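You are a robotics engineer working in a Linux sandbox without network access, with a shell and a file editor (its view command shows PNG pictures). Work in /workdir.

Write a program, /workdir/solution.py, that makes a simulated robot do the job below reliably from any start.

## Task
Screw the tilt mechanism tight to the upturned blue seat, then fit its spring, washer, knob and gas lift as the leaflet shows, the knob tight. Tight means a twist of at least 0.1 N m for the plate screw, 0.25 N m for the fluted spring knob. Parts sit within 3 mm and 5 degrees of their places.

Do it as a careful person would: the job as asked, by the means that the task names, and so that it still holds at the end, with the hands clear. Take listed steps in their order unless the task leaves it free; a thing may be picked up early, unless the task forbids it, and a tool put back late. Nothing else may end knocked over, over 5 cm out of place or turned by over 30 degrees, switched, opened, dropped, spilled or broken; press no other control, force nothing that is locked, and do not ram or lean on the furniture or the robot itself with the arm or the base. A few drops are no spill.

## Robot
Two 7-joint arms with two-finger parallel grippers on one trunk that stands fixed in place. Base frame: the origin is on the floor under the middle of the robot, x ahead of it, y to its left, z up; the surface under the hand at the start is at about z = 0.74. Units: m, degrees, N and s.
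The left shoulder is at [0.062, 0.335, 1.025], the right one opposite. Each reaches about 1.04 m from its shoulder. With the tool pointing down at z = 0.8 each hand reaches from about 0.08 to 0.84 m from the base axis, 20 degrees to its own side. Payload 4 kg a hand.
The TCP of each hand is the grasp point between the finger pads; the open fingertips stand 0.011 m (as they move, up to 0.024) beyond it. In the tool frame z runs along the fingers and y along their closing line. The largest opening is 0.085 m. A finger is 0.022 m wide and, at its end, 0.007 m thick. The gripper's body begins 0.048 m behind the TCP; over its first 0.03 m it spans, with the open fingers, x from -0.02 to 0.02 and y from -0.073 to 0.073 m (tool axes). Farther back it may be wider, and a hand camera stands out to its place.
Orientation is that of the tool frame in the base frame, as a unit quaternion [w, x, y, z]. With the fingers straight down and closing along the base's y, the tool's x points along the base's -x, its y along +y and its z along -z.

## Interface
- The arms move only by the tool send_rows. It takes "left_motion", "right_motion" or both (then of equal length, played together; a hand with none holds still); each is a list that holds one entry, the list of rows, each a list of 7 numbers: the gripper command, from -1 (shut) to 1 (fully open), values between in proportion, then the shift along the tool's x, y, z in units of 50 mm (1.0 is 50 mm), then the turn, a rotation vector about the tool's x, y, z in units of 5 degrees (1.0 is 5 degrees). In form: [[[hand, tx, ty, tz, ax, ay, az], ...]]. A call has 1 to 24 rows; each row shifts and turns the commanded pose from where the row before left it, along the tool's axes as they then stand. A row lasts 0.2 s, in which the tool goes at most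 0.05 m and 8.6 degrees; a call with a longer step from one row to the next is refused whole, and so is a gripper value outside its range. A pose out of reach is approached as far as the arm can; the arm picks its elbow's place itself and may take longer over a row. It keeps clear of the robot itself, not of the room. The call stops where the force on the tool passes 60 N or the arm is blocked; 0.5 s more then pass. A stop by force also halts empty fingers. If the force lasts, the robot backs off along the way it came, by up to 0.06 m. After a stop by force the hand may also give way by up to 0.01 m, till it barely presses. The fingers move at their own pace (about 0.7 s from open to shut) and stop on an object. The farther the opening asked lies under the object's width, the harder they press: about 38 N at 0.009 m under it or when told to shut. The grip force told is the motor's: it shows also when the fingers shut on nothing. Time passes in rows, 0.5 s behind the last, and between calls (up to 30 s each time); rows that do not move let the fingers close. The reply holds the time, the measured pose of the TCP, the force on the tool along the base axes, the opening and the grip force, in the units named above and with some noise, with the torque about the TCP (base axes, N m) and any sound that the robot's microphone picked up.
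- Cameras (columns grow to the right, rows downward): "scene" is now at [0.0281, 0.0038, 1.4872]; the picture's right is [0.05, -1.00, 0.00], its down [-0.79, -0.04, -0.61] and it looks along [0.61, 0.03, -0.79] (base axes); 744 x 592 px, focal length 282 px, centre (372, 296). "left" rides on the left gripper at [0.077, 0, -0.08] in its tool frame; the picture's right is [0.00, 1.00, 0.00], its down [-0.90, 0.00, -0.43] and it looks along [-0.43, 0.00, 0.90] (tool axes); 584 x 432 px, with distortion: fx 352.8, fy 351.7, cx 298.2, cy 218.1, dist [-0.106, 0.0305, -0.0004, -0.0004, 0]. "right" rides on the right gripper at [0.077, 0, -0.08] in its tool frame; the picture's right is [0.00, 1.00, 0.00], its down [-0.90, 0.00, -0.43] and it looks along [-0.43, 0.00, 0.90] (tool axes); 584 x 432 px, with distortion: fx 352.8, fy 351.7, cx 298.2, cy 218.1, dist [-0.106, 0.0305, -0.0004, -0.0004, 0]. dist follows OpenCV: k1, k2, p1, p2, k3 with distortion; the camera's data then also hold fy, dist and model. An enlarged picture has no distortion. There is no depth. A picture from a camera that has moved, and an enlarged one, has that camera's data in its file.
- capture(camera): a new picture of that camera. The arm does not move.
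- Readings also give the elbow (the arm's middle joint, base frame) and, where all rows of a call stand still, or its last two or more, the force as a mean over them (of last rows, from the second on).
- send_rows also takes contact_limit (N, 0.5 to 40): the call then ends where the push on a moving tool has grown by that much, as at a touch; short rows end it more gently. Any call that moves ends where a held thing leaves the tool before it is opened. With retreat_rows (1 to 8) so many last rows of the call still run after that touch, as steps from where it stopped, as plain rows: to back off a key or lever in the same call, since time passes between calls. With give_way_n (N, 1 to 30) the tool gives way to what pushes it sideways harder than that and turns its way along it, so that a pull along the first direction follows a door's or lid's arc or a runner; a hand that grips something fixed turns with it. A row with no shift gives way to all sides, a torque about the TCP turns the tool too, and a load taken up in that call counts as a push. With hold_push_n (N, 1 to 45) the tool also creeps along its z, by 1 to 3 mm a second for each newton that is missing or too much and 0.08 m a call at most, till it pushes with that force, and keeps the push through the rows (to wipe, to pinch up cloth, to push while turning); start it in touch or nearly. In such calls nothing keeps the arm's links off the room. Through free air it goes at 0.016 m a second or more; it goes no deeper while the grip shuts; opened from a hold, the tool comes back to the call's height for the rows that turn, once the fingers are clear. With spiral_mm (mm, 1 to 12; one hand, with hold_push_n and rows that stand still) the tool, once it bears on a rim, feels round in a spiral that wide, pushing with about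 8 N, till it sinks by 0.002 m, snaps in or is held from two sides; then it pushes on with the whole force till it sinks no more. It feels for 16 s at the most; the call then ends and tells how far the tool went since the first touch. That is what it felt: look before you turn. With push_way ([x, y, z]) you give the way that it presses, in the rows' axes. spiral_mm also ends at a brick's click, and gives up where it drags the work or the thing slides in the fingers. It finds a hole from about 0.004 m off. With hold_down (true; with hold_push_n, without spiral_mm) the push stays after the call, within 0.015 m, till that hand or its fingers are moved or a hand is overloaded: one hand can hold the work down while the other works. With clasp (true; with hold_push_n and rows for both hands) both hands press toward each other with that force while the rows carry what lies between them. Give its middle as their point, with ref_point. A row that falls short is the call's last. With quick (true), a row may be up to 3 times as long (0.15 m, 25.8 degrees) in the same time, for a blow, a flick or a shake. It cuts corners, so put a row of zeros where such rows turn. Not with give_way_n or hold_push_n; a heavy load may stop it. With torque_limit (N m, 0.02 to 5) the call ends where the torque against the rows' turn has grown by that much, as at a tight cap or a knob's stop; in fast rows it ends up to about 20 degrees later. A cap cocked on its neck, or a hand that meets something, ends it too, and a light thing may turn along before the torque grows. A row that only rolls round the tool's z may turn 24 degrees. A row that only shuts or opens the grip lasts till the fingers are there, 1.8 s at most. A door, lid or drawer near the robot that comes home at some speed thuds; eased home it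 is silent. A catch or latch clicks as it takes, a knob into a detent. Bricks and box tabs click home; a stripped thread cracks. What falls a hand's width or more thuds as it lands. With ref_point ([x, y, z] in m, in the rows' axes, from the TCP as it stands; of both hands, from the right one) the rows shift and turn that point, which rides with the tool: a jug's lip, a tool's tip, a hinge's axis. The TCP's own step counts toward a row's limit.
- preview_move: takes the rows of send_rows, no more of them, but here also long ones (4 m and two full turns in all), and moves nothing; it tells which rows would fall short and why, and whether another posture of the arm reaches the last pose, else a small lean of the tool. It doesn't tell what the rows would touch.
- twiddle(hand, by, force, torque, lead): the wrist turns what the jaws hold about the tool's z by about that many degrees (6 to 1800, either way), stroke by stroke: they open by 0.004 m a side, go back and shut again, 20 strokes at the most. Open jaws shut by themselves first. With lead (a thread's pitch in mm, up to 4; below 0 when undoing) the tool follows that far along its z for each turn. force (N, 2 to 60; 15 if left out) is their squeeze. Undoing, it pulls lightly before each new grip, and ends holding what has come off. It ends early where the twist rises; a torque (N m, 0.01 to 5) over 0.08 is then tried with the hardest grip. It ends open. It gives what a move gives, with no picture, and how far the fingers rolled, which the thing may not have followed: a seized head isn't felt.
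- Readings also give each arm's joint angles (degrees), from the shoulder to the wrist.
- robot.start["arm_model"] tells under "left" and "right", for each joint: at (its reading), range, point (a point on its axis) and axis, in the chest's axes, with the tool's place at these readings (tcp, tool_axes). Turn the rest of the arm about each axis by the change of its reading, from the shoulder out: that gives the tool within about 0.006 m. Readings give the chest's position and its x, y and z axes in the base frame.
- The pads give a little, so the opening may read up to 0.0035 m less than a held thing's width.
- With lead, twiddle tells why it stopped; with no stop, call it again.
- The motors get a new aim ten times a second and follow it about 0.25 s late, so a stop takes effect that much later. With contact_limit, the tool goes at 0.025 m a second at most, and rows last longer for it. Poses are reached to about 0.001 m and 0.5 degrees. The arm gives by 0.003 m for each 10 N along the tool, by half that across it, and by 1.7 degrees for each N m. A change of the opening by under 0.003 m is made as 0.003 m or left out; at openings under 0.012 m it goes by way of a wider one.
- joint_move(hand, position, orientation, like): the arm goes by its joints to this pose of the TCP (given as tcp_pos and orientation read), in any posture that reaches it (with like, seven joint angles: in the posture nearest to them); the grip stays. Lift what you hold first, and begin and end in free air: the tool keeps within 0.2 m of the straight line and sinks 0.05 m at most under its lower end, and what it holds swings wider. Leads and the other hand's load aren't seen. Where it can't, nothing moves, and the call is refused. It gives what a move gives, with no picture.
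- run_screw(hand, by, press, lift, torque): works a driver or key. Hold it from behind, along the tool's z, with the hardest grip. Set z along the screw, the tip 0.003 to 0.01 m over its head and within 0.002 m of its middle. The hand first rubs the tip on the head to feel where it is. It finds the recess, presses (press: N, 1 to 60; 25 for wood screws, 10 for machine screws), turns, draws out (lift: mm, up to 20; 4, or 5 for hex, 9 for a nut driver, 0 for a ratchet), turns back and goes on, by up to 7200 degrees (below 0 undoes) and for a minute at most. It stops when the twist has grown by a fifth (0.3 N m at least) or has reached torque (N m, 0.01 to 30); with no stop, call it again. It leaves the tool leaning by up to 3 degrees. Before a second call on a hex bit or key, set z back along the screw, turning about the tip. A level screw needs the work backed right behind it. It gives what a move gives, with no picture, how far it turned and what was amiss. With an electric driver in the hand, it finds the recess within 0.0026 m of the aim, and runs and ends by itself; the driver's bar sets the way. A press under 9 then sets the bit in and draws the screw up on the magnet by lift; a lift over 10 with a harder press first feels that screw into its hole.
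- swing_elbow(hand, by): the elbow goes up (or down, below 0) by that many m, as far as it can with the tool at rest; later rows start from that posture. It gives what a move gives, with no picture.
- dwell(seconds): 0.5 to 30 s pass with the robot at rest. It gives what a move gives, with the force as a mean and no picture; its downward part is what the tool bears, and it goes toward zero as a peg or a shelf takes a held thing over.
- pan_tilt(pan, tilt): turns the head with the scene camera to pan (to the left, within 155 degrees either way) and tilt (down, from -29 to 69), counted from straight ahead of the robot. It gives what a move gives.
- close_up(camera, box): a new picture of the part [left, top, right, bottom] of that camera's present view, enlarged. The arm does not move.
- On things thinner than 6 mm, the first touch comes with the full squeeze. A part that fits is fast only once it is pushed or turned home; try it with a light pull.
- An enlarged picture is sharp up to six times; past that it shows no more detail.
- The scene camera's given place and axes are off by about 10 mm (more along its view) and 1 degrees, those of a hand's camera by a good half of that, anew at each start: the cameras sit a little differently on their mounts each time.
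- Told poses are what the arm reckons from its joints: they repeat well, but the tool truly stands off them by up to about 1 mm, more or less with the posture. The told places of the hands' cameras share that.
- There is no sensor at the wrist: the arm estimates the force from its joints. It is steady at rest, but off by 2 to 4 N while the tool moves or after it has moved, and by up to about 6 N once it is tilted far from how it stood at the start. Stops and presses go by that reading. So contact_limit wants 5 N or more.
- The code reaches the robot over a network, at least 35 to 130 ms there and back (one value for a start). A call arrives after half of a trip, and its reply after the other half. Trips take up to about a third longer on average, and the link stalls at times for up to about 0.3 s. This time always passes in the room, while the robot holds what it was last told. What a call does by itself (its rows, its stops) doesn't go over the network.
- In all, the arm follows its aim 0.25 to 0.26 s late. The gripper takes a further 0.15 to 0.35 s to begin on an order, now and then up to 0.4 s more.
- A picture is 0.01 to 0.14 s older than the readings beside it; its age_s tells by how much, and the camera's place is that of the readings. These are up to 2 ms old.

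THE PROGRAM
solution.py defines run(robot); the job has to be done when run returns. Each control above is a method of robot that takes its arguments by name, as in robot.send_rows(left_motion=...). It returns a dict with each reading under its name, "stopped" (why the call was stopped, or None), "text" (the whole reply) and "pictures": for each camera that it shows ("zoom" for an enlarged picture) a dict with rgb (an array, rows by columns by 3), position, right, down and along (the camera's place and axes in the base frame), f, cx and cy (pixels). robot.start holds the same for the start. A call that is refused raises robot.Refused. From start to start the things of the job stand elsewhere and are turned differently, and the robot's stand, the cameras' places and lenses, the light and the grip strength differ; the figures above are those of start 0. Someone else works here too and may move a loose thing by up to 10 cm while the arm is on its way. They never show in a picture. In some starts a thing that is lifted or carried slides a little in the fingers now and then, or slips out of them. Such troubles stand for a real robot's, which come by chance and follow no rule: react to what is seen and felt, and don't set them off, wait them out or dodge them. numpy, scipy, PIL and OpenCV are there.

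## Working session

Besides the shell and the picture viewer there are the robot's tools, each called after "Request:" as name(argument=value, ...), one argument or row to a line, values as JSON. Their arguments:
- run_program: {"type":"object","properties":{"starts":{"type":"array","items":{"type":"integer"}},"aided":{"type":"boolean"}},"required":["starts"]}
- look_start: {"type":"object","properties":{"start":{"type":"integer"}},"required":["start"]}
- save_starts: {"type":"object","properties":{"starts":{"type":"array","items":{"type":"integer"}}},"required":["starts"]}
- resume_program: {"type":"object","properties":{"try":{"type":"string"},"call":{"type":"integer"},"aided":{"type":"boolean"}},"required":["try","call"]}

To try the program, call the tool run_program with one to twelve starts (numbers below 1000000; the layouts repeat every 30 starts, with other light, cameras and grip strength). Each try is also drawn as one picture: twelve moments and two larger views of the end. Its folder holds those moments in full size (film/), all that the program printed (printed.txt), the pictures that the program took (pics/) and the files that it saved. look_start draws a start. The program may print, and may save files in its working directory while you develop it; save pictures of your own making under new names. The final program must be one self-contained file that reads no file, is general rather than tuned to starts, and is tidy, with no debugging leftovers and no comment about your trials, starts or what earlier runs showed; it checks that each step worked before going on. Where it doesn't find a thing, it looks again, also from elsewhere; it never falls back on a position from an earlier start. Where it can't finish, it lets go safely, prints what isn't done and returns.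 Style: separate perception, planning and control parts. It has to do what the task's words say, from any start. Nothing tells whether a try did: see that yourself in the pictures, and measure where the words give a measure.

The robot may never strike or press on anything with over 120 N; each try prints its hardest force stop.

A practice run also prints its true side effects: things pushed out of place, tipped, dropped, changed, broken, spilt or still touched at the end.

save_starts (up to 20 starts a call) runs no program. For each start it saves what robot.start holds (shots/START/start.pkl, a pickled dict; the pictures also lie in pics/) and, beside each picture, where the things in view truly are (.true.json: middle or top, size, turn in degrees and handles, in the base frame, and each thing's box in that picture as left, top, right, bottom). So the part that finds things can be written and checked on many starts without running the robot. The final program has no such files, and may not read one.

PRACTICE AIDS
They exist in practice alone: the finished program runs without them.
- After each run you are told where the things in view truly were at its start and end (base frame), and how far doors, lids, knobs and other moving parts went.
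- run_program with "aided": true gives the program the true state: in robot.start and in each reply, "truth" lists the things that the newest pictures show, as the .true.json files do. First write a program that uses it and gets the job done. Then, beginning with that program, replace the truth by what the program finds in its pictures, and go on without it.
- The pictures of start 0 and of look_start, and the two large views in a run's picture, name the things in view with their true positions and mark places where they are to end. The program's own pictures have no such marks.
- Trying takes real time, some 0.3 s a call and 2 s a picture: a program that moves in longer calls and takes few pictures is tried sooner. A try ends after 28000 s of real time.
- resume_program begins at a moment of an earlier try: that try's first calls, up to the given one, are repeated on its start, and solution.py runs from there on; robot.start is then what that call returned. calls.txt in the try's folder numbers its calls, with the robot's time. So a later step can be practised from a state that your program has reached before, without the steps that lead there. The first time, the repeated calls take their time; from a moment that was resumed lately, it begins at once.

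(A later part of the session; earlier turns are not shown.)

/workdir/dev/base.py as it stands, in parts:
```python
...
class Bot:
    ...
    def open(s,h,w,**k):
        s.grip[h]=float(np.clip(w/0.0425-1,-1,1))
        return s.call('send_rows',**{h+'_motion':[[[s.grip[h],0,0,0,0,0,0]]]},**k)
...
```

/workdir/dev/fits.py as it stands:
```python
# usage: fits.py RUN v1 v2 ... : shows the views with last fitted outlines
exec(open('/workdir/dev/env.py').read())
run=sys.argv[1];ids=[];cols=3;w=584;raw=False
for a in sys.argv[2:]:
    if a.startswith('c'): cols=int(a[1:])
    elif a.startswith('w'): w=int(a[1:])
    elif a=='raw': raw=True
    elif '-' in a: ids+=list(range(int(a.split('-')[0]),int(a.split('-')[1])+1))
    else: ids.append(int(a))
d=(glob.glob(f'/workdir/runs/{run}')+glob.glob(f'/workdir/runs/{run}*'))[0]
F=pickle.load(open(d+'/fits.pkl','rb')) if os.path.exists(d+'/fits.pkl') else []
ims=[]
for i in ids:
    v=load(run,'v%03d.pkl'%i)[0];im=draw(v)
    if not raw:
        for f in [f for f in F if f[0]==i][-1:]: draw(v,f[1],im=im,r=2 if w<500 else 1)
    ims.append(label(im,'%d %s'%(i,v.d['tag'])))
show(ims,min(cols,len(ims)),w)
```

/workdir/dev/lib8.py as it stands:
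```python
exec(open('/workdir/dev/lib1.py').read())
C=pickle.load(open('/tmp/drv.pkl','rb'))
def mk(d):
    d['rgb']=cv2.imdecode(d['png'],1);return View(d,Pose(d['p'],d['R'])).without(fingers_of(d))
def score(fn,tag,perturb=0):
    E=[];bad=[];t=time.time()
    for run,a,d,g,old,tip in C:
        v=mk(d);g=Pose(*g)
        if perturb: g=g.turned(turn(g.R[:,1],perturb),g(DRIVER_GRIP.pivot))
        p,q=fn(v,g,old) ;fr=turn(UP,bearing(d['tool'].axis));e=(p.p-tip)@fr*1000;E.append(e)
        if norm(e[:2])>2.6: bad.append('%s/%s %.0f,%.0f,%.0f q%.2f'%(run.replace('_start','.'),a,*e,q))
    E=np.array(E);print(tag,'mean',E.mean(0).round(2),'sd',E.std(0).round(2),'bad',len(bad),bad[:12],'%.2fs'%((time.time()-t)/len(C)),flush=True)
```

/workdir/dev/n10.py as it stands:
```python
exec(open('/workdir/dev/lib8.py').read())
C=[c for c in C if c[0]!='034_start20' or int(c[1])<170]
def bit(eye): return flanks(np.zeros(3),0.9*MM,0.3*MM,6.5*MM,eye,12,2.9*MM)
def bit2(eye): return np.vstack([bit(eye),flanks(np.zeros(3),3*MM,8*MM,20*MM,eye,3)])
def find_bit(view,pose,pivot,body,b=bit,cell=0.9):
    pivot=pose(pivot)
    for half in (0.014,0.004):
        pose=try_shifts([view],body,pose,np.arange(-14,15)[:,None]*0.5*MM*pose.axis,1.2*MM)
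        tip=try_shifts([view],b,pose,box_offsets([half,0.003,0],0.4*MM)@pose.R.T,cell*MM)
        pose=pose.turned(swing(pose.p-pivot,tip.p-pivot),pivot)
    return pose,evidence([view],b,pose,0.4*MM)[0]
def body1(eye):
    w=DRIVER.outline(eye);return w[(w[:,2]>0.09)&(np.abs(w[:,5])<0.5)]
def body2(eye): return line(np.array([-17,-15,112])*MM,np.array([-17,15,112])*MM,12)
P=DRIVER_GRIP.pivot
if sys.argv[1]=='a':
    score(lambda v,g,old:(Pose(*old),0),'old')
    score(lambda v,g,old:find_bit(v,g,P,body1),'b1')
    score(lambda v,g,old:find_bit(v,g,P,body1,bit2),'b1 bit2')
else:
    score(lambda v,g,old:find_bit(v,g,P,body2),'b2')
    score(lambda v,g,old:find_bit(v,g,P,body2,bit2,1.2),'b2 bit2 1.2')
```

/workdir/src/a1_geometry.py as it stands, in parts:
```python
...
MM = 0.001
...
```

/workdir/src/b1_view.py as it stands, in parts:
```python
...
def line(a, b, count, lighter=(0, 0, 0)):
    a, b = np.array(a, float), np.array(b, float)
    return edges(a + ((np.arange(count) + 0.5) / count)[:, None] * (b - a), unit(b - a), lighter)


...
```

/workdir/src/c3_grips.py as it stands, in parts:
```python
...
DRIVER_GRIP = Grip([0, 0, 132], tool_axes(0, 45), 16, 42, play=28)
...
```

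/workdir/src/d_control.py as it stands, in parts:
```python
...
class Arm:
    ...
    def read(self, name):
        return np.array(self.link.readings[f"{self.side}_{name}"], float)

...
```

```bash
cd /workdir; python3 - <<'E'
s=open('dev/n10.py').read().split("P=DRIVER_GRIP")[0]
s+='''
P=DRIVER_GRIP.pivot
def B(z,sg=0): return lambda eye: line(np.array([-17,-13,z])*MM,np.array([-17,13,z])*MM,12)
if sys.argv[1]=='a':
    score(lambda v,g,old:find_bit(v,g,P,B(114.4)),'114.4')
    score(lambda v,g,old:find_bit(v,g,P,B(114.4),cell=0.7),'114.4 .7')
else:
    score(lambda v,g,old:find_bit(v,g,P,B(114.4),cell=1.2),'114.4 1.2')
    score(lambda v,g,old:find_bit(v,g,P,B(114.0),cell=0.9),'114.0')
'''
open('dev/n10.py','w').write(s)
E
python3 dev/n10.py a & python3 dev/n10.py b; wait; python3 dev/fits.py 039_start18 127 c1 w584; cp pics/s.png pics/s1.png; python3 dev/fits.py 039_start6 237 180 c2 w584; python3 -c "
import cv2,numpy as np
a=cv2.imread('pics/s1.png');b=cv2.imread('pics/s.png');h=min(len(a),len(b));cv2.imwrite('pics/s.png',np.hstack([a[:h],b[:h]]))"
```

```text
114.4 1.2 mean [ 0.5  -0.21  0.3 ] sd [2.3  0.8  0.86] bad 11 ['039.15/175 3,-0,0 q0.68', '039.18/127 18,1,1 q0.60', '039.21/101 -0,-4,-1 q0.73', '039.21/121 2,-2,-1 q0.84', '039.21/130 1,-3,-2 q0.83', '039.21/135 1,-3,-2 q0.84', '039.6/228 1,-3,0 q0.58', '039.6/234 2,-4,1 q0.60', '039.6/237 5,1,1 q0.58', '044.24/279 -3,-0,0 q0.69', '044.29/130 22,2,3 q0.65'] 0.04s
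114.4 mean [ 0.5  -0.21  0.3 ] sd [2.3  0.8  0.86] bad 11 ['039.15/175 3,-0,0 q0.68', '039.18/127 18,1,1 q0.60', '039.21/101 -0,-4,-1 q0.73', '039.21/121 2,-2,-1 q0.84', '039.21/130 1,-3,-2 q0.83', '039.21/135 1,-3,-2 q0.84', '039.6/228 1,-3,0 q0.58', '039.6/234 2,-4,1 q0.60', '039.6/237 5,1,1 q0.58', '044.24/279 -3,-0,0 q0.69', '044.29/130 22,2,3 q0.65'] 0.04s
114.0 mean [ 0.18 -0.21  0.68] sd [2.33 0.8  0.88] bad 10 ['039.18/127 18,1,2 q0.60', '039.21/101 -1,-4,-1 q0.73', '039.21/121 2,-2,-1 q0.84', '039.21/130 1,-3,-1 q0.83', '039.21/135 1,-3,-1 q0.84', '039.6/228 0,-3,0 q0.58', '039.6/234 2,-4,2 q0.59', '039.6/237 5,1,2 q0.58', '044.24/279 -4,-0,1 q0.69', '044.29/130 22,2,4 q0.65'] 0.04s
114.4 .7 mean [ 0.75 -0.15  0.33] sd [2.93 0.77 0.91] bad 11 ['039.15/175 3,-0,0 q0.68', '039.18/127 17,2,1 q0.60', '039.21/101 -0,-3,-1 q0.71', '039.21/121 2,-2,-1 q0.84', '039.21/130 1,-3,-2 q0.83', '039.21/135 1,-3,-2 q0.84', '039.6/186 4,1,2 q0.56', '039.6/228 1,-3,0 q0.58', '039.6/237 5,1,1 q0.58', '044.29/130 27,2,4 q0.60', '044.29/139 21,2,3 q0.64'] 0.05s
```

View /workdir/pics/s.png

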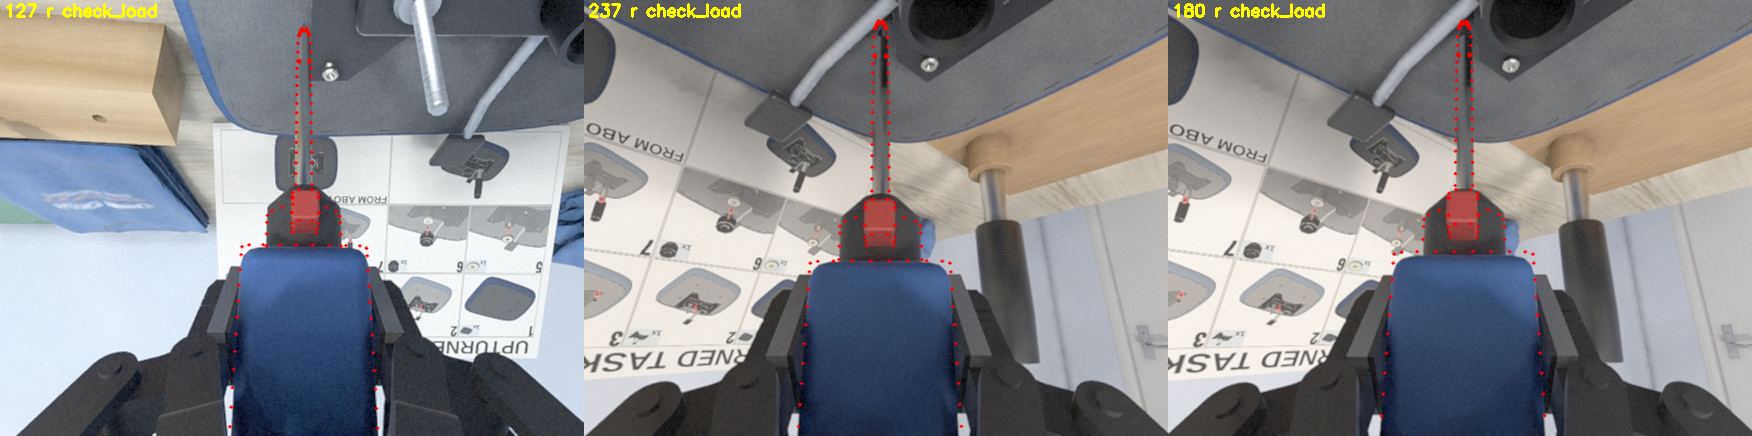

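```bash
cd /workdir; grep -v "refused\|joint_move left\|joint_move right\|preview" runs/044_start24/out.txt | awk '$1>2150' | cut -c1-200 | tail -42; echo; grep -v "refused\|joint_move\|preview" runs/044_start26/out.txt | awk '$1>1255' | cut -c1-170
```

```text
2156    send_rows None ['heard: click']
2158   drive True seat [([0.719, 0.105, 0.767], -90.0)]
2164  near find_hole v295-296 [-0.1 -0.0 0.0] q 0.87
2164  near screw_height v295-296 [0.1 -1.1 -4.8] q 0.71
2164 screw 2 [-16.8] askew [1.1]
2167    send_rows stopped in row 5 (right hand): the held thing left the tool; the commanded pose is now the measured one []
2167 ## Mishap: the right arm was stopped: stopped in row 5 (right hand): the held thing left the tool; the commanded pose is now the measured one. t=2624
2169 ## Done: screwing the mechanism tight. t=2628
2180  flat v297-298 [-0.3 0.3 0.0] -0.32 q 0.92
2180 plan left spring [638.2 -160.1 770.0] final cost 1.4 25 25 w [35.0]
2188  near pick v299-299 [1.1 -0.3 1.0] q 0.68
2195  took spring op [34.8] off [-0.4 0.0 -0.1] F [ 1.2 -2.1  0. ]
2196 ## Mishap: the left arm finds no way. t=2663
2208   set down, lowerings 1
2220  flat v300-301 [-0.1 0.2 0.0] 0.06 q 0.91
2233 round spring v302-304 [637.0 -160.3 769.1] from [0.9 -0.1 5.4] q 0.76 err [-0.0 -0.3 -0.9] tilt 0/0
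2233 plan left spring [637.0 -160.3 769.1] final cost 1.9 30 30 w [35.0]
2242  near pick v305-305 [1.9 -1.2 1.4] q 0.66
2249  took spring op [34.8] off [0.1 0.4 0.5] F [ 1.2 -2.2  0.7]
2250 ## Mishap: the left arm finds no way. t=2729
2262   set down, lowerings 1
2276  flat v306-307 [0.1 -0.4 0.0] -0.05 q 0.86
2290 round spring v308-310 [636.9 -161.1 769.6] from [0.7 0.4 4.9] q 0.77 err [-0.1 -0.1 -0.4] tilt 0/0
2290 plan left spring [636.9 -161.1 769.6] final cost 2.4 -30 -30 w [35.0]
2300  near pick v311-311 [0.7 0.5 -0.3] q 0.75
2306  took spring op [34.8] off [-0.4 0.4 -0.2] F [ 0.2 -0.4  0.3]
2307 ## Mishap: the left arm finds no way. t=2800
2318   set down, lowerings 1
2329  flat v312-313 [-0.0 0.2 0.0] 0.04 q 0.89
2342 round spring v314-316 [636.5 -161.6 769.5] from [1.0 0.0 5.0] q 0.76 err [-0.5 -0.6 -0.5] tilt 0/0
2342 plan left spring [636.5 -161.6 769.5] final cost 2.9 -25 -25 w [35.0]
2352  near pick v317-317 [1.0 0.2 0.3] q 0.77
2357  took spring op [34.8] off [0.5 -0.1 -0.5] F [ 1.7 -1.8  0.7]
2370  near find_stud v318-319 [0.2 0.8 -0.7] q 0.61
2371  held spring v320-320 foot [0.1 0.1 -0.0] turn 0.1 q 0.68 err [0.8 -0.5 -0.2] tilt 0/1
2382   lower to [818.3] foot [718.4 51.4 832.8] F [ 1.8 -2.8  0.9]
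2383   insert False taps 2  -8.8 -59.5 foot-mouth [1.2 0.6 11.6]
2389  near find_stud v321-322 [0.5 0.9 2.6] q 0.47
2390  held spring v323-323 foot [-0.0 -0.1 -0.0] turn 0.1 q 0.71 err [0.0 0.5 -0.3] tilt 0/1
2398   lower to [821.6] foot [717.5 52.2 823.4] F [ 2.2 -3.5  3.1]
2398   insert True taps 2  -7.5 -72.2 foot-mouth [-0.8 0.1 -72.2]
2400 ## Mishap: the left arm finds no way. t=2922

1261    send_rows stopped in row 15 (right hand): the torque grew by the amount asked; the commanded pose is now the measured one []
1266    send_rows stopped in row 3 (right hand): the torque grew by the amount asked; the commanded pose is now the measured one []
1270   wind True
1278  near proud v162-163 [-1.0 0.2 0.5] q 0.58
1278 inspect knob [0.5] err [0.0 -0.1 -0.3] tilt 0/0
1278 ## Done: tightening the knob. t=1778
1290 level gas lift v164-165 [782.4 207.2 749.0] 0.0 q 0.75 err [0.4 0.2 0.5] tilt 0/0
1295  near take_standing v166-166 [-1.8 1.7 -0.7] q 0.78
1300  took gas lift op [49.1] off [-0.2 0.1 -0.6] F [-1.4 -2.4 -0.2]
1306 ## Mishap: the left arm fell short by 4 mm. t=1815
1319  flat v167-168 [-4.1 -1.1 0.0] 1.59 q 0.61
1325 ## Mishap: the left arm fell short by 8 mm. t=1842
1337  flat v169-170 [1.6 -0.8 0.0] -1.04 q 0.91
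1347  near find_socket v171-172 [0.2 -0.8 -0.8] q 0.26
1358  flat v173-174 [-0.1 -0.4 0.0] 0.06 q 0.87
1368  near find_socket v175-176 [0.1 -0.4 -0.1] q 0.26
1369  held gas lift v177-177 foot [-1.0 2.1 3.2] turn 1.2 q 0.18 err [12.4 -57.7 95.8] tilt 1/31
1374 ## Mishap: the left arm fell short by 3 mm. t=1897
1387  flat v178-179 [-0.1 -0.4 0.0] 0.08 q 0.80
1398  near find_socket v180-181 [0.0 -1.5 -1.7] q 0.23
1408  flat v182-183 [-0.3 -0.4 0.0] 0.11 q 0.84
1418  near find_socket v184-185 [-0.1 0.3 0.0] q 0.25
1419  held gas lift v186-186 foot [-1.0 0.9 -0.1] turn 0.6 q 0.21 err [8.3 -62.4 101.7] tilt 1/31
1429   lower to [818.0] foot [680.4 -38.1 817.3] F [ 1.2  0.3 -5.1]
1429   insert True taps 1  -8.8 foot-mouth [0.5 0.4 -33.7]
1444  near proud v187-188 [-7.8 1.1 -11.4] q 0.25
1444 inspect gas lift [inf] err [29.9 -135.4 122.5] tilt 0/66
1444 ## Mishap: the gas lift has not gone home. t=1990
1454  flat v189-190 [-8.9 11.6 0.0] -0.24 q 0.27
1460 level tilt mechanism v191-192 [681.4 -70.3 795.0] 0.5 q 0.54 err [1.4 0.0 -0.1] tilt 0/0
1467 level gas lift v193-194 [619.5 -20.1 823.0] -0.0 q 0.31 err [-30.5 -117.1 122.5] tilt 0/66
1474 level gas lift v195-196 [604.4 -39.2 823.0] 0.0 q 0.29 err [-45.6 -136.2 122.5] tilt 0/66
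1481 level gas lift v197-198 [553.5 11.4 823.0] 0.0 q 0.27 err [-96.5 -85.6 122.5] tilt 0/66
1489 level gas lift v199-200 [603.8 -73.7 823.0] -0.0 q 0.27 err [-46.2 -170.7 122.5] tilt 0/66
1489 ## Mishap: the gas lift was not found. t=2044
1489 ## Gave up: the gas lift was not found. Not done: fitting the gas lift. t=2044
```

View /workdir/runs/044_start24/film.png

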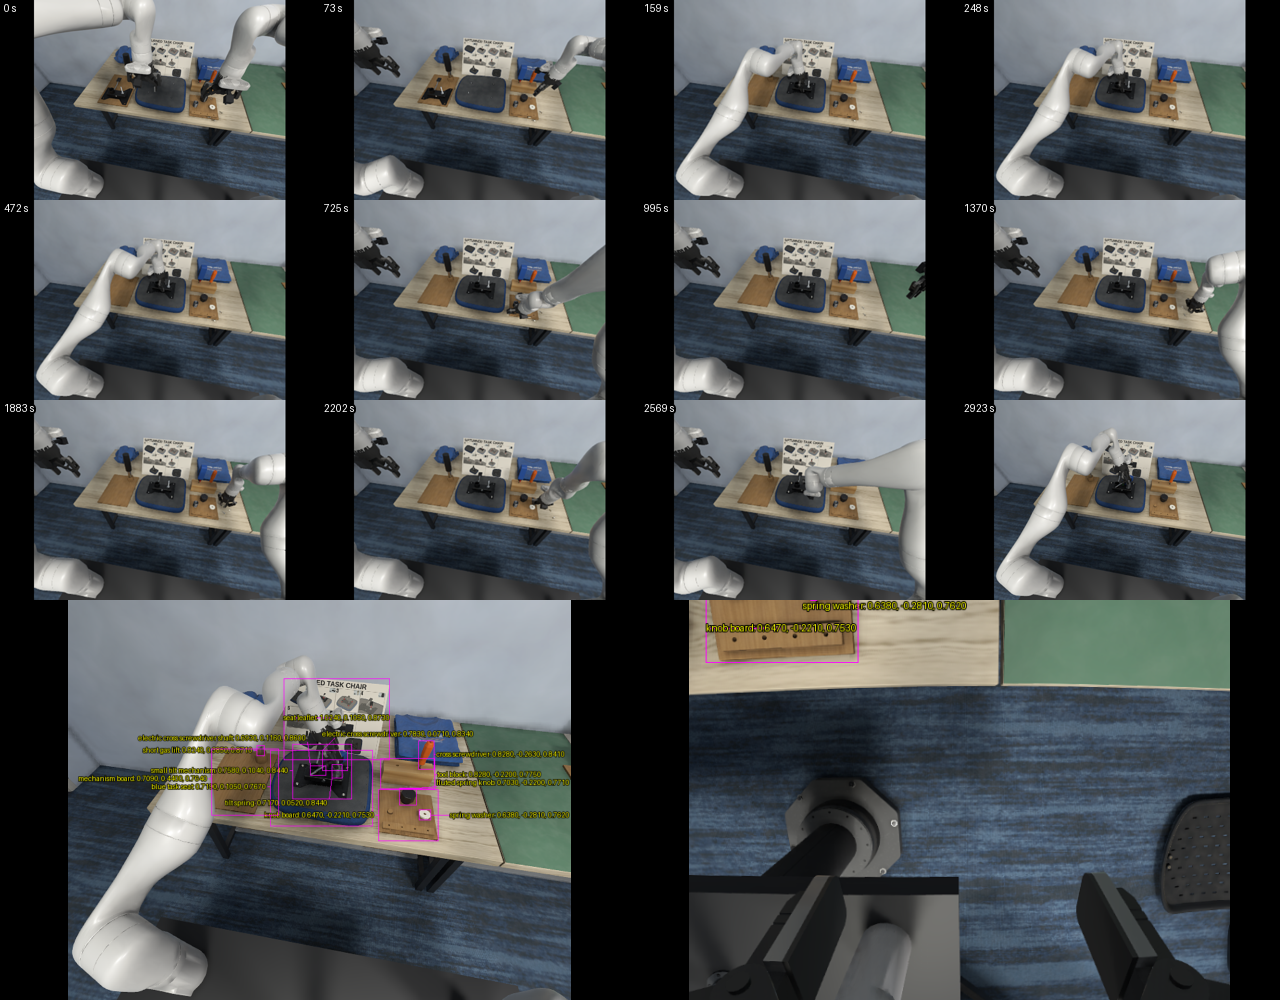

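```bash
cd /workdir; awk '$1>=2156 && $1<=2170' runs/044_start24/trace.txt | cut -c1-190; echo; awk '$1>=1296 && $1<=1327' runs/044_start26/trace.txt | cut -c1-190;  grep "joint_move\|refused" runs/044_start26/out.txt | awk '$1>1290 && $1<1330'; grep -l "left the tool" runs/0[34]*/out.txt
```

```text
2156 2617.6 send_rows r 10 {'hold_push_n': 15} [665.1 188.7 935.3] F [-4.0, 0.3, 9.9] T [-0.33, 0.48, 0.33] op [42.0] 
2157 2618.7 send_rows r 3  [665.2 188.8 935.3] F [-3.6, 1.1, 5.8] T [-0.32, 0.42, -0.07] op [42.0] 
2158 2620.1 send_rows r 4  [666.2 188.3 946.8] F [-1.9, 1.7, -4.3] T [-0.06, -0.09, -0.11] op [42.0] 
2161 2621.4 send_rows r 3  [619.5 186.7 959.4] F [-1.5, 3.1, -3.9] T [-0.08, -0.08, -0.03] op [42.0] 
2163 2622.6 send_rows r 3  [640.5 152.3 959.8] F [-2.8, 3.8, -2.9] T [-0.23, 0.0, -0.28] op [42.0] 
2167 2624.7 send_rows r 20  [640.3 29.0 963.0] F [-1.9, 1.7, -0.6] T [0.02, -0.08, -0.14] op [28.3] stopped in row 5 (right hand): the held 
2168 2626.6 send_rows r 1  [640.3 29.2 963.2] F [-1.9, 1.9, -0.4] T [0.01, -0.08, -0.14] op [70.9] 
2169 2628.3 send_rows r 6  [575.2 1.8 982.6] F [-2.6, 0.5, -0.5] T [0.23, -0.03, 0.09] op [70.9] 

1296 1802.2 send_rows l 1  [728.6 261.1 886.5] F [-1.5, -1.9, 0.9] T [0.48, 0.11, 0.39] op [79.2] 
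1297 1803.6 send_rows l 4  [760.3 229.4 886.0] F [-1.8, -0.8, -0.8] T [0.18, -0.11, 0.43] op [79.2] 
1298 1804.5 send_rows l 2  [769.5 220.3 886.8] F [-0.2, -1.9, 0.0] T [0.35, 0.15, 0.44] op [79.2] 
1299 1805.7 send_rows l 3 {'contact_limit': 9} [778.0 212.2 886.1] F [-0.7, -1.6, -0.6] T [0.28, 0.02, 0.47] op [79.2] 
1300 1807.6 send_rows l 1  [777.7 211.9 885.9] F [-1.4, -2.4, -0.2] T [0.27, 0.03, 0.48] op [49.1] 
1301 1810.5 send_rows l 8  [778.3 212.0 965.2] F [0.6, -2.2, -2.0] T [0.53, 0.2, 0.34] op [46.8] 
1304 1813.3 send_rows l 8  [708.1 40.1 1006.0] F [1.9, -0.2, -3.5] T [0.29, 0.23, -0.06] op [46.4] 
1305 1814.2 send_rows l 2  [708.4 38.9 1005.1] F [3.2, -2.8, 2.3] T [0.29, 0.13, -0.13] op [46.4] 
1306 1815.2 send_rows l 2  [709.2 38.5 1005.0] F [2.8, -5.5, 6.2] T [0.3, 0.05, 0.0] op [46.4] 
1307 1816.4 send_rows l 3  [707.9 41.7 1017.1] F [0.7, -1.6, -6.2] T [0.07, 0.26, 0.13] op [46.4] 
1308 1817.5 send_rows l 2  [710.2 38.1 1023.6] F [0.4, -1.3, -8.2] T [0.02, 0.11, 0.22] op [46.4] 
1310 1822.8 send_rows l 19  [641.6 519.6 1159.7] F [1.0, -2.7, -6.2] T [0.5, 0.17, 0.45] op [46.4] 
1311 1823.7 send_rows l 2  [639.8 520.0 1160.3] F [1.3, -2.8, -7.1] T [0.41, 0.16, 0.47] op [46.4] 
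1313 1828.4 send_rows r 16  [605.9 2.6 867.6] F [-1.4, -0.7, -2.1] T [0.08, -0.47, 0.02] op [85.0] 
1314 1830.1 send_rows r 2  [605.1 4.8 867.5] F [-1.3, -1.7, -0.7] T [0.15, -0.4, 0.1] op [85.0] 
1317 1832.1 send_rows r 6  [578.2 -163.9 868.2] F [-1.2, -1.3, 0.0] T [0.15, -0.27, 0.14] op [85.0] 
1318 1833.0 send_rows r 2  [579.4 -163.4 868.2] F [-1.6, -1.5, 0.1] T [0.09, -0.28, 0.1] op [85.0] 
1321 1836.4 send_rows r 12  [401.4 -468.9 1142.1] F [-2.2, 0.0, -1.1] T [-0.03, -0.42, 0.07] op [85.0] 
1322 1837.4 send_rows r 2  [400.5 -469.5 1140.1] F [-2.4, -0.4, -0.3] T [0.01, -0.41, 0.08] op [85.0] 
1325 1842.4 send_rows l 19  [705.4 35.8 1008.6] F [2.6, -1.8, 3.2] T [0.46, -0.04, 0.06] op [46.4] 
1326 1843.6 send_rows l 3  [704.2 39.4 1022.4] F [0.2, -0.3, -7.2] T [0.1, 0.14, 0.1] op [46.4] 
1327 1844.5 send_rows l 2  [705.9 35.2 1028.7] F [1.3, -0.4, -7.1] T [-0.02, 0.26, 0.06] op [46.4] 
runs/031_start22/out.txt
runs/033_start13/out.txt
runs/033_start22/out.txt
runs/034_start25/out.txt
runs/039_start16/out.txt
runs/044_start24/out.txt
runs/044_start27/out.txt
```

```bash
cd /workdir; for r in 031_start22 033_start13 033_start22 034_start25 039_start16 044_start27; do echo == $r; grep -B40 "left the tool" runs/$r/out.txt | grep "took\|left the" | tail -3 | cut -c1-150; done; for d in runs/039_start* runs/044_start*; do n=$(grep "took gas" $d/out.txt | head -1 | cut -d' ' -f1); [ -n "$n" ] && echo $d $(awk -v n=$n '$1>=n && $1<=n+12 {for(i=1;i<=NF;i++) if($i=="op") printf "%s ",$(i+1)}' $d/trace.txt) $(grep "held gas" $d/out.txt | head -1 | cut -d' ' -f6-); done
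```

```text
== 031_start22
324  took screw op [10.5] off [0.7 -0.4 -0.0] F [ 0.3 -1.3  0.1]
330    send_rows stopped in row 11 (right hand): the held thing left the tool; the commanded pose is now the measured one ['heard: thud']
330 ## Mishap: the right arm was stopped: stopped in row 11 (right hand): the held thing left the tool; the commanded pose is now the measured one. t=
== 033_start13
773  took screw op [10.8] off [0.1 0.0 0.6] F [1.  0.  0.7]
808  took screw op [10.8] off [-0.3 0.4 0.0] F [0.9 0.3 0.1]
865    send_rows stopped in row 1 (left hand): the held thing left the tool; the commanded pose is now the measured one []
== 033_start22
608  took screw op [10.5] off [-0.4 0.0 0.5] F [-0.6 -0.8 -1.1]
614    send_rows stopped in row 14 (right hand): the held thing left the tool; the commanded pose is now the measured one []
614 ## Mishap: the right arm was stopped: stopped in row 14 (right hand): the held thing left the tool; the commanded pose is now the measured one. t=
== 034_start25
1013  took gas lift op [45.6] off [1.2 2.3 2.5] F [2.  3.2 2.2]
1014    send_rows stopped in row 8 (left hand): the held thing left the tool; the commanded pose is now the measured one []
1014 ## Mishap: the left arm was stopped: stopped in row 8 (left hand): the held thing left the tool; the commanded pose is now the measured one. t=13
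== 039_start16
1376  took screw op [10.8] off [0.3 -0.3 -0.1] F [ 1.2  0.4 -1.3]
1388    send_rows stopped in row 2 (right hand): the held thing left the tool; the commanded pose is now the measured one []
1388 ## Mishap: the right arm was stopped: stopped in row 2 (right hand): the held thing left the tool; the commanded pose is now the measured one. t=
== 044_start27
658  took screw op [10.8] off [-0.2 0.3 0.5] F [0.3 1.7 3.2]
667    joint_move stopped (right hand): the held thing left the tool; the commanded pose is now the measured one ['heard: thud']
667 ## Mishap: the right arm was stopped: stopped (right hand): the held thing left the tool; the commanded pose is now the measured one. t=791
runs/039_start10 [49.1] [49.1] [49.1] [49.1] [49.1] [49.1] v155-155 foot [2.6 -0.2 -1.4] turn 1.2 q 0.69 err [0.9 -0.4 -1.9] tilt 1/0
runs/039_start12 [49.1] [49.1] [49.1] [49.1] [49.1] [49.1] [49.1] v148-148 foot [4.2 -0.2 -1.1] turn 1.8 q 0.66 err [-0.2 0.5 -1.8] tilt 2/1
runs/039_start14 [49.3] [49.3] [49.3] [49.3] [49.3] [49.3] v157-157 foot [0.5 -4.9 -1.5] turn 2.2 q 0.68 err [0.6 -1.4 -1.6] tilt 2/1
runs/039_start15 [49.2] [49.2] [49.2] [49.2] [49.2] [49.2] [49.2] v213-213 foot [4.1 -0.2 -1.4] turn 1.9 q 0.70 err [1.3 0.2 -1.7] tilt 2/1
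runs/039_start18 [49.2] [49.2] [49.2] [49.2] [49.2] [49.2] v168-168 foot [-0.1 -2.9 -0.0] turn 1.2 q 0.66 err [0.3 -0.8 -0.7] tilt 1/0
runs/039_start2 [49.6] [49.6] [49.6] [49.6] [49.6] [49.6] v158-158 foot [0.4 -7.3 -1.2] turn 3.2 q 0.64 err [0.1 -0.5 -1.3] tilt 3/0
runs/039_start21 [49.2] [49.2] [49.2] [49.2] [49.2] [49.2] [49.2] v173-173 foot [0.4 -0.8 -0.3] turn 0.4 q 0.69 err [0.2 0.4 0.2] tilt 0/0
runs/039_start3 [49.1] [49.1] [49.1] [49.1] [49.1] [49.1] v170-170 foot [0.2 -5.6 -0.2] turn 2.5 q 0.63 err [0.1 -1.0 -0.6] tilt 3/1
runs/044_start11 [49.5] [49.5] [49.2] [49.2] [49.2] [49.2] [49.2] v158-158 foot [0.7 -1.2 -3.2] turn 0.7 q 0.72 err [1.2 -0.8 -2.1] tilt 1/1
runs/044_start16 [49.1] [49.1] [49.1] [49.1] [49.1] [49.1] v158-158 foot [2.6 -1.0 -2.4] turn 1.3 q 0.67 err [0.9 0.2 -2.9] tilt 1/0
runs/044_start2 [49.6] [49.6] [49.6] [49.6] [49.6] [49.6] v208-208 foot [0.6 -1.7 -0.1] turn 0.8 q 0.66 err [-0.4 0.2 -0.1] tilt 1/0
runs/044_start26 [49.1] [46.8] [46.4] [46.4] [46.4] [46.4] [46.4] [46.4] [46.4] v177-177 foot [-1.0 2.1 3.2] turn 1.2 q 0.18 err [12.4 -57.7 95.8] tilt 1/31
runs/044_start27 [49.2] [49.2] [49.2] [49.2] [49.2] [49.2] v1669-1669 foot [-0.3 1.1 -0.1] turn 0.5 q 0.65 err [0.0 0.7 0.2] tilt 1/1
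runs/044_start28 [49.1] [49.1] [49.1] [49.1] [49.1] [49.1] v160-160 foot [1.1 -1.0 -1.2] turn 0.7 q 0.71 err [-0.5 0.7 -1.8] tilt 1/0
runs/044_start31 [49.1] [49.1] [49.1] [49.1] [49.1] [49.1] v159-159 foot [-0.7 -1.1 -0.4] turn 0.6 q 0.62 err [-0.4 0.0 -0.9] tilt 1/1
runs/044_start35 [49.1] [49.1] [49.1] [49.1] [49.1] [49.1] [49.1] v141-141 foot [3.4 0.2 -1.6] turn 1.7 q 0.75 err [0.9 -0.3 -1.4] tilt 2/0
runs/044_start44 [49.2] [49.2] [49.2] [49.2] [49.2] [49.2] v174-174 foot [1.2 -1.9 -0.1] turn 1.0 q 0.67 err [-0.5 0.2 -0.3] tilt 1/0
runs/044_start6 [49.1] [49.1] [49.1] [49.1] [49.1] [49.1] v158-158 foot [-2.7 0.4 -0.0] turn 1.1 q 0.67 err [1.5 -0.4 -1.2] tilt 1/1
```

```bash
cd /workdir; python3 dev/fits.py 044_start26 166 171 172 177 186 187 c3 w520; sed -n 120,180p src/b3_models.py
```

```text
    [(lattice((-120, 0, 120), (-140, -50, 50, 140), [0]), "grey", 1.0),
     (lattice([-172], (-100, -50, 0, 50), [-25]), "blue", 0.3),
     (lattice((-200, 200), (-90, 0, 90), [-30]) + lattice((-90, 0, 90), (-215, 215), [-30]),
      "grey", -0.6)],
    insert_edges, NOTHING)
MECHANISM = Kind(
    "tilt mechanism",
    joined(block(-63, 63, 70, 101.5, 0, 2.7), block(-39, 39, -72, 72, 0, 2.7),
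           block(-84, 84, -101.5, -70, 0, 2.7), block(-26, 26, -71, 67, 0, 28, 5),
           drum(19.3, 20, 55.8, 0, 32.3), drum(11.4, 20, 36, 0, -53.6),
           drum(3.8, 20, 97.8, 0, -53.6), block(26, 125, 32, 42, 10, 34),
           block(118, 166, 21, 53, 18, 38)), 6,
    [(lattice((-50, 0, 50), [88], [3]) + lattice((-70, -30, 30, 70), [-85], [3])
      + lattice((-25, 25), (-40, 0, 40), [15]) + [[142, 37, 32]], "black", 1.0),
     (lattice((-65, 65), (-15, 15), [0]) + lattice((-40, 40), (-113, 113), [0])
      + [[-100, -85, 0], [100, -85, 0], [-80, 88, 0], [80, 88, 0]], "black", -1.0)],
    mechanism_edges, NOTHING, width=58)
DECOYS = joined(MECHANISM.shape[[4, 5, 6]], *(drum(4, 0, 3, *hole[:2] / MM) for hole in HOLES))
PARTS_BOARD = Kind(
    "parts board",
    joined(block(-100, 100, -100, 100, -9, -0.5), block(-89.5, -60.5, -88, 88, -5, 8.7, 2),
           drum(10.5, -5, 8, -10, 60), drum(9, -5, 9, -10, -60), drum(3, -5, 18, -10, -60)), 10,
    [(lattice((-88, -45, 25, 88), (-88, -30, 30, 88), [0]), "brown", 1.0),
     (lattice((-115, 115), (-60, 0, 60), [-9]) + lattice((-60, 0, 60), (-115, 115), [-9]),
      "brown", -1.0)],
    rack_edges, block(-100, 100, -100, 100, -9, -0.5))
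DRIVER = Kind(
    "electric driver",
    joined(drum(0.5, 0, 8), drum(3, 7, 23), drum(3.2, 22, 95), drum(14, 97, 120),
           block(-17, 17, -21, 21, 112, 221, 5), block(-27, 17, -4, 4, 97, 107)), 5,
    [(lattice((-20, 20), (-12, 12), (130, 165, 205)), "blue", 1.0),
     (lattice([-26], [0], (99, 105)), "red", 0.7), (lattice([0], (-32, 32), (95, 110)), "red", -0.3),
     (lattice([-35], (-40, -10, 20), (15, 50)), "brown", 0.6),
     (lattice([-35], [70], (15, 40)), "brown", -0.3)],
    bit_edges, width=43)
GAS_LIFT = Kind(
    "gas lift", joined(drum(13.2, 0, 110), drum(24.5, 107.5, 245)), 6,
    [(circle(12, 115, 4) + circle(12, 175, 4) + circle(12, 235, 4), "black", 1.0),
     (circle(55, 130) + circle(55, 210) + circle(20, 290, 4) + circle(20, 45, 4), "black", -1.0)],
    width=50)
SCREW = Kind(
    "screw", joined(drum(2.1, 0, 3), drum(2.85, 1, 21), drum(5.45, 20, 22.9), drum(3.6, 21, 24)), 1.3,
    [(circle(3, 12, 4), "metal", 1.0), (circle(19, 12), "metal", -0.6)],
    width=11, tilts=(0, 17, 35, 52, 67, 82, 97, 112, 180), rests=(81.3, 180), mask="metal")
SPRING = Kind(
    "spring", joined(drum(14.6, 0, 41.5), drum(17, 2.3, 39.2)), 4,
    [(circle(12, 21), "metal", 0.8), (circle(9, 21), "white", -0.5),
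     (circle(36, 21), "metal", -0.8), (circle(36, 21), "white", 0.3)],
    face_rings((12, 0), (12, 41.5)), width=35, tilts=(0, 18, 36, 54, 72, 90), rests=(0, 90))
WASHER = Kind(
    "washer", drum(20.1, 0, 6.5), 3.5,
    [(circle(13, 6), "white", 1.0), (circle(27, 6), "white", -1.0)],
    face_rings((4.3, 0), (4.3, 6.5), count=12), width=40, tilts=(0, 14, 28, 45, 65))
KNOB = Kind(
    "knob", joined(drum(18.5, 0, 20), drum(25.8, 14.5, 44.3)), 4,
    [(circle(14, 28) + [[0, 0, 28]], "black", 1.0), (circle(42, 28), "black", -1.0)],
    face_rings((11.2, 44.4)), width=54, tilts=(0, 18, 54, 72, 90, 108, 162, 180), rests=(0, 180))

# How many there are of each small part, and how deep the tall things stand in their holders.
LOOSE_PARTS = {SCREW: 4, SPRING: 1, WASHER: 1, KNOB: 1}
HOLDERS = {DRIVER: 0.064, GAS_LIFT: 0.040}
```

View /workdir/pics/s.png

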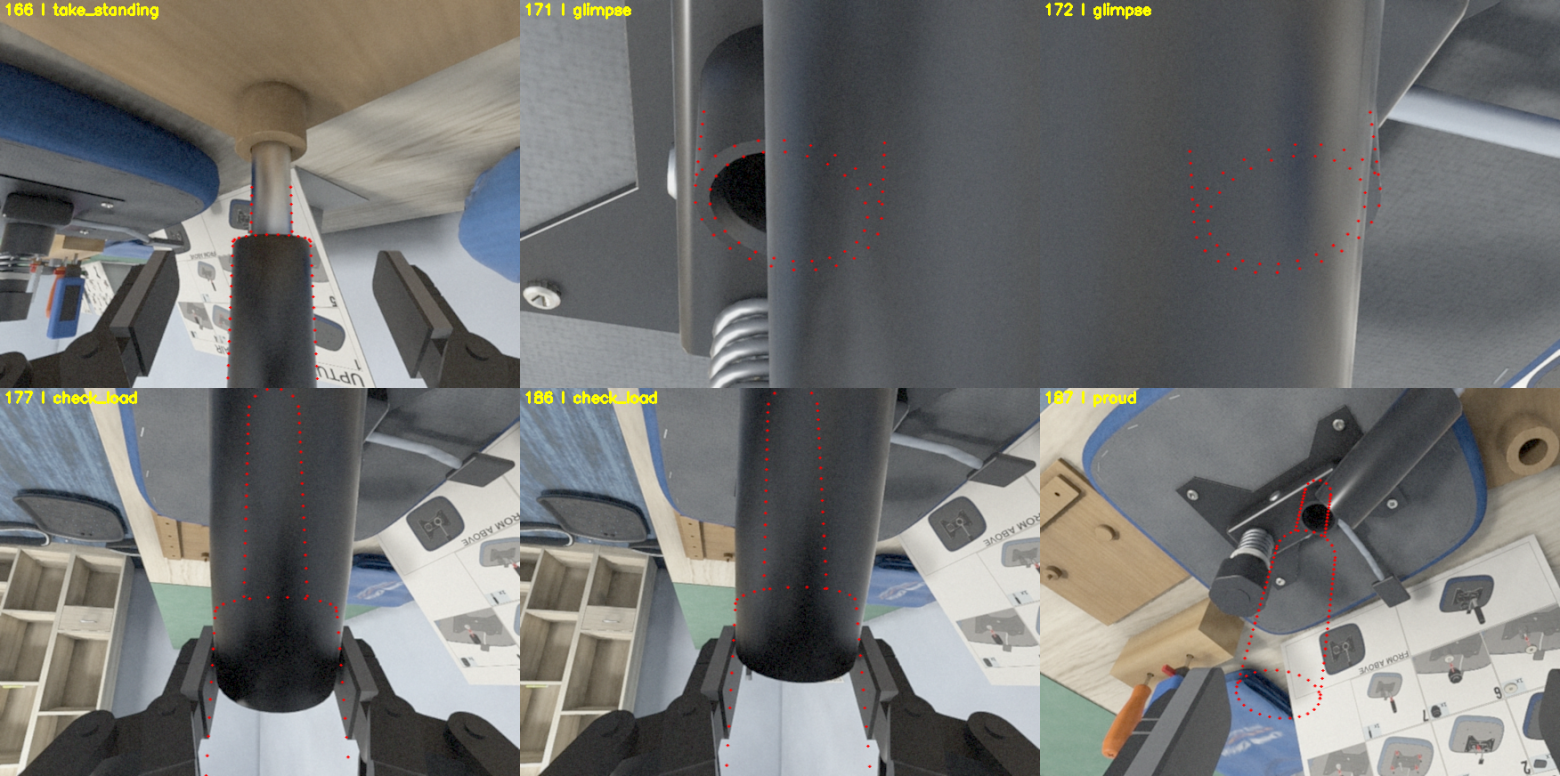

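```bash
cd /workdir; grep "plan \|round screw.* q 0.[2-9]\|##\|insert" runs/044_start24/out.txt | awk '$1>480 && $1<2100' | cut -c1-125 | awk 'NR<26 || NR>84' | head -60
```

```text
518 round screw v49-51 [725.9 -282.4 752.7] from [3.4 -3.8 0.8] q 0.50 err [-0.1 -0.4 -0.3] tilt 81/81
577 round screw v67-69 [553.3 -254.2 752.4] from [8.0 4.0 10.3] q 0.36 err [0.3 -0.2 -0.6] tilt 81/81
577 round screw v67-69 [552.9 -254.4 753.1] from [0.4 0.2 -0.7] q 0.42 err [-0.1 -0.4 0.1] tilt 81/81
593 round screw v74-76 [537.4 -282.9 744.0] from [0.9 5.7 1.0] q 0.48 err [-0.6 0.1 -0.0] tilt 81/82
629 round screw v92-94 [617.2 -344.3 743.9] from [-1.8 -3.9 1.1] q 0.49 err [0.2 -0.3 -0.1] tilt 81/82
629 ## Done: finding the small parts. t=738
629 plan right screw [617.2 -344.3 743.9] final cost 3.1 -51 30 w [11.0]
665   insert True taps 1  -7.8 foot-mouth [0.2 0.4 -10.1]
675 plan right screw [725.9 -282.4 752.7] rest cost 1.1 9 9 w [11.0]
708 round screw v102-104 [603.2 -365.5 743.6] from [-0.2 0.4 1.9] q 0.46 err [-0.8 0.5 -0.4] tilt 81/81
708 plan right screw [603.2 -365.5 743.6] rest cost 0.6 -6 -6 w [11.0]
741 round screw v106-108 [603.0 -365.1 743.8] from [-0.3 0.2 1.7] q 0.46 err [-0.0 -0.1 -0.2] tilt 81/81
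741 plan right screw [537.4 -282.9 744.0] rest cost 3.0 0 0 w [24.5]
774 round screw v110-112 [663.1 -365.1 743.9] from [-0.1 -0.0 1.6] q 0.45 err [-0.9 -0.1 -0.1] tilt 81/82
774 plan right screw [663.1 -365.1 743.9] rest cost 0.6 -6 -6 w [11.0]
807 round screw v114-116 [663.1 -364.7 743.7] from [-0.3 -0.3 1.8] q 0.48 err [0.1 0.3 -0.3] tilt 81/82
807 plan right screw [552.9 -254.4 753.1] rest cost 4.5 0 0 w [24.5]
845 round screw v118-120 [677.6 -440.9 744.0] from [-0.1 0.6 1.5] q 0.49 err [-0.4 0.1 0.0] tilt 81/81
845 plan right screw [677.6 -440.9 744.0] rest cost 0.6 -6 -6 w [11.0]
877 round screw v122-124 [677.3 -439.9 743.7] from [-0.3 0.2 1.8] q 0.48 err [-0.7 0.1 -0.3] tilt 81/81
877 plan right screw [603.0 -365.1 743.8] rest cost 0.6 -6 -6 w [11.0]
907 round screw v126-128 [603.6 -365.3 743.5] from [-0.2 0.0 2.0] q 0.46 err [-0.4 -0.3 -0.5] tilt 81/81
907 plan right screw [677.3 -439.9 743.7] rest cost 0.6 -6 -6 w [11.0]
932 ## Mishap: the screw does not come to lie well. t=1124
956 round screw v132-134 [677.3 -439.9 743.8] from [-0.3 -0.5 1.7] q 0.50 err [-0.7 0.1 -0.2] tilt 81/81
1932 plan right screw [663.0 -365.2 743.8] final cost 3.2 -51 30 w [11.0]
1967   insert True taps 1  -8.3 foot-mouth [-0.1 -0.1 -8.3]
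1984 plan right screw [648.7 -410.4 743.3] final cost 3.4 -51 30 w [11.0]
2017   insert True taps 1  -9.3 foot-mouth [-0.0 0.1 -9.3]
```

```bash
cd /workdir; grep "plan \|round screw.* q 0.[2-9]\|##\|insert\|took\|near pick" runs/044_start27/out.txt | awk '$1>480 && $1<5100' | cut -c1-135 | head -70
```

```text
494 plan left screw [562.7 -414.3 760.6] final cost 3.6 -50 47 w [11.0]
504  near pick v127-127 [1.8 -0.6 -0.5] q 0.40
511 ## Mishap: the screw was missed. t=596
534 round screw v130-132 [562.8 -406.7 759.0] from [0.3 -7.5 4.5] q 0.22 err [58.8 -20.7 -2.0] tilt 96/0
604 round screw v162-164 [544.0 -473.7 743.7] from [1.1 0.5 1.3] q 0.48 err [-1.0 -0.7 -0.3] tilt 81/82
604 plan right screw [480.8 -477.3 743.5] rest cost 1.8 -6 -6 w [6.0]
612  near pick v165-165 [2.0 -0.4 -0.5] q 0.55
617  took screw op [4.3] off [0.8 0.5 1.1] F [-0.2  2.8  4.9]
643 round screw v166-168 [514.8 -521.6 742.8] from [1.3 -1.2 2.7] q 0.46 err [-1.2 0.4 -1.2] tilt 81/82
643 plan right screw [514.8 -521.6 742.8] final cost 3.4 -56 25 w [11.0]
651  near pick v169-169 [0.7 -0.8 -0.5] q 0.52
658  took screw op [10.8] off [-0.2 0.3 0.5] F [0.3 1.7 3.2]
667 ## Mishap: the right arm was stopped: stopped (right hand): the held thing left the tool; the commanded pose is now the measured on
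723 round screw v185-187 [621.8 -626.9 743.3] from [1.2 -0.6 1.7] q 0.22 err [-1.2 -0.9 -0.7] tilt 81/82
806 round screw v222-224 [564.5 -410.5 761.9] from [-6.5 4.0 -8.4] q 0.21 err [60.5 -24.5 0.9] tilt 96/0
806 round screw v222-224 [564.3 -411.1 762.7] from [0.3 0.6 -0.8] q 0.20 err [60.3 -25.1 1.7] tilt 89/0
953 plan right screw [544.0 -473.7 743.7] rest cost 5.5 0 0 w [24.5]
958  near pick v274-274 [0.4 0.4 0.2] q 0.56
964 ## Mishap: something is in the way of the fingers at the screw. t=1174
989 round screw v277-279 [543.9 -473.2 742.8] from [0.1 -0.5 2.7] q 0.45 err [-1.1 -0.2 -1.2] tilt 81/82
989 ## Mishap: no way was found to take the screw. t=1204
1011 round screw v282-284 [544.0 -473.4 743.4] from [-8.1 6.4 2.1] q 0.45 err [-1.0 -0.4 -0.6] tilt 81/82
1011 round screw v282-284 [544.0 -473.4 743.4] from [0.0 0.0 0.0] q 0.45 err [-1.0 -0.4 -0.6] tilt 81/82
1025 round screw v289-291 [502.4 -385.3 760.3] from [0.5 -0.7 2.4] q 0.20 err [-1.6 0.7 -0.7] tilt 10/0
1096 round screw v314-316 [621.8 -626.3 742.7] from [-2.0 7.3 2.3] q 0.30 err [-1.2 -0.3 -1.3] tilt 81/82
1096 round screw v314-316 [621.8 -626.3 742.7] from [-0.0 -0.0 0.0] q 0.30 err [-1.2 -0.3 -1.3] tilt 81/82
1104 round screw v317-319 [544.0 -473.3 743.5] from [-0.1 0.1 2.0] q 0.48 err [-1.0 -0.3 -0.5] tilt 81/82
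1104 plan right screw [621.8 -626.3 742.7] rest cost 1.5 9 9 w [11.0]
1113  near pick v320-320 [0.6 -0.8 0.9] q 0.61
1120  took screw op [10.8] off [0.1 0.6 0.5] F [0.7 1.  1.9]
1145 round screw v321-323 [575.1 -507.6 744.3] from [0.7 0.9 1.2] q 0.37 err [-0.9 -0.6 0.3] tilt 81/82
1145 plan right screw [575.1 -507.6 744.3] final cost 3.2 -56 25 w [11.0]
1152  near pick v324-324 [0.3 0.2 -0.9] q 0.66
1157  took screw op [10.8] off [-0.3 0.2 -0.1] F [ 1.2 -0.8  3. ]
1175   insert True taps 1  -7.4 foot-mouth [0.3 -0.4 -10.3]
1189 plan right screw [544.0 -473.3 743.5] final cost 4.5 -51 30 w [11.0]
1196  near pick v330-330 [0.6 -0.4 -0.8] q 0.64
1202  took screw op [10.3] off [0.6 -0.5 -0.1] F [-0.9  2.1  1.3]
1222   insert True taps 1  -8.3 foot-mouth [-0.1 0.4 -8.3]
1253 round screw v340-342 [556.4 -408.4 757.2] from [-8.2 -2.1 -0.4] q 0.21 err [52.4 -22.4 -3.8] tilt 14/0
1269 round screw v346-348 [564.0 -410.3 762.2] from [2.8 5.6 -8.7] q 0.20 err [60.0 -24.3 1.2] tilt 92/0
1269 round screw v346-348 [564.1 -409.1 761.9] from [-0.1 -1.2 0.4] q 0.20 err [60.1 -23.1 0.9] tilt 104/0
2470 ## Mishap: no screw was found. t=3166
2516 round screw v765-767 [564.8 -410.0 760.4] from [2.0 5.3 -6.9] q 0.20 err [60.8 -24.0 -0.6] tilt 98/0
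3694 ## Mishap: no screw was found. t=4749
3720 round screw v1166-1168 [563.8 -408.0 761.7] from [3.0 3.3 -8.2] q 0.21 err [59.8 -22.0 0.7] tilt 78/0
4924 ## Mishap: no screw was found. t=6365
4949 round screw v1579-1581 [554.1 -409.9 755.4] from [9.2 0.9 -0.4] q 0.24 err [50.1 -23.9 -5.6] tilt 5/0
4949 plan right screw [554.1 -409.9 755.4] final cost 0.7 11 15 w [11.0]
4956  near pick v1582-1582 [0.4 3.2 -0.2] q 0.20
4960 ## Mishap: something is in the way of the fingers at the screw. t=6412
5020 round screw v1598-1600 [562.3 -409.1 760.9] from [-8.1 -0.8 -7.4] q 0.20 err [58.3 -22.1 -0.1] tilt 90/0
5020 round screw v1598-1600 [561.3 -407.2 760.4] from [0.9 -1.9 0.4] q 0.20 err [57.3 -20.2 -0.6] tilt 98/0
5030 round screw v1601-1603 [502.9 -388.0 760.2] from [0.2 2.1 2.5] q 0.27 err [-1.1 -1.0 -0.8] tilt 2/0
5030 plan right screw [502.9 -388.0 760.2] final cost 0.9 -2 0 w [11.0]
5036  near pick v1604-1604 [2.0 0.7 -1.2] q 0.52
5041  took screw op [10.3] off [0.5 0.2 0.2] F [0.7 2.4 3.6]
5061   insert True taps 1  -8.8 foot-mouth [-0.3 -0.5 -13.8]
5095  took electric driver op [43.7] off [-0.3 -0.5 -0.6] F [-0.4  3.   2. ]
```

```bash
cd /workdir; grep "round screw" runs/044_start27/out.txt | awk '$1<500' | cut -c1-130 | grep -v "q 0.0"; python3 dev/fits.py 044_start27 127 130 131 132 289 290 291 1601 1602 1603 1604 274 c4 w440
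```

```text
213 round screw v28-30 [503.3 -386.4 760.0] from [-5.3 0.5 2.7] q 0.13 err [0.3 -3.4 -1.0] tilt 15/0
221 round screw v31-33 [480.8 -477.3 743.5] from [8.2 -1.6 1.5] q 0.46 err [-1.2 -0.3 -0.5] tilt 81/82
221 round screw v31-33 [480.8 -477.3 743.5] from [0.0 0.0 -0.0] q 0.45 err [-1.2 -0.3 -0.5] tilt 81/82
259 round screw v43-45 [562.7 -414.3 760.6] from [-1.8 -4.5 2.4] q 0.24 err [25.7 52.7 11.6] tilt 97/108
286 round screw v53-55 [477.9 -257.5 747.6] from [3.1 -8.4 5.9] q 0.38 err [-1.1 -0.5 -1.4] tilt 54/54
286 round screw v53-55 [477.9 -257.5 747.6] from [-0.0 0.0 0.0] q 0.38 err [-1.1 -0.5 -1.4] tilt 54/54
319 round screw v66-68 [571.5 -414.6 761.0] from [-4.5 8.8 -7.5] q 0.20 err [34.5 52.4 12.0] tilt 103/108
319 round screw v66-68 [569.4 -414.0 762.0] from [2.1 -0.6 -1.0] q 0.20 err [32.4 53.0 13.0] tilt 89/108
331 round screw v69-71 [535.9 -467.0 747.1] from [-4.9 -4.9 -2.1] q 0.29 err [-1.1 0.0 -1.9] tilt 104/108
```

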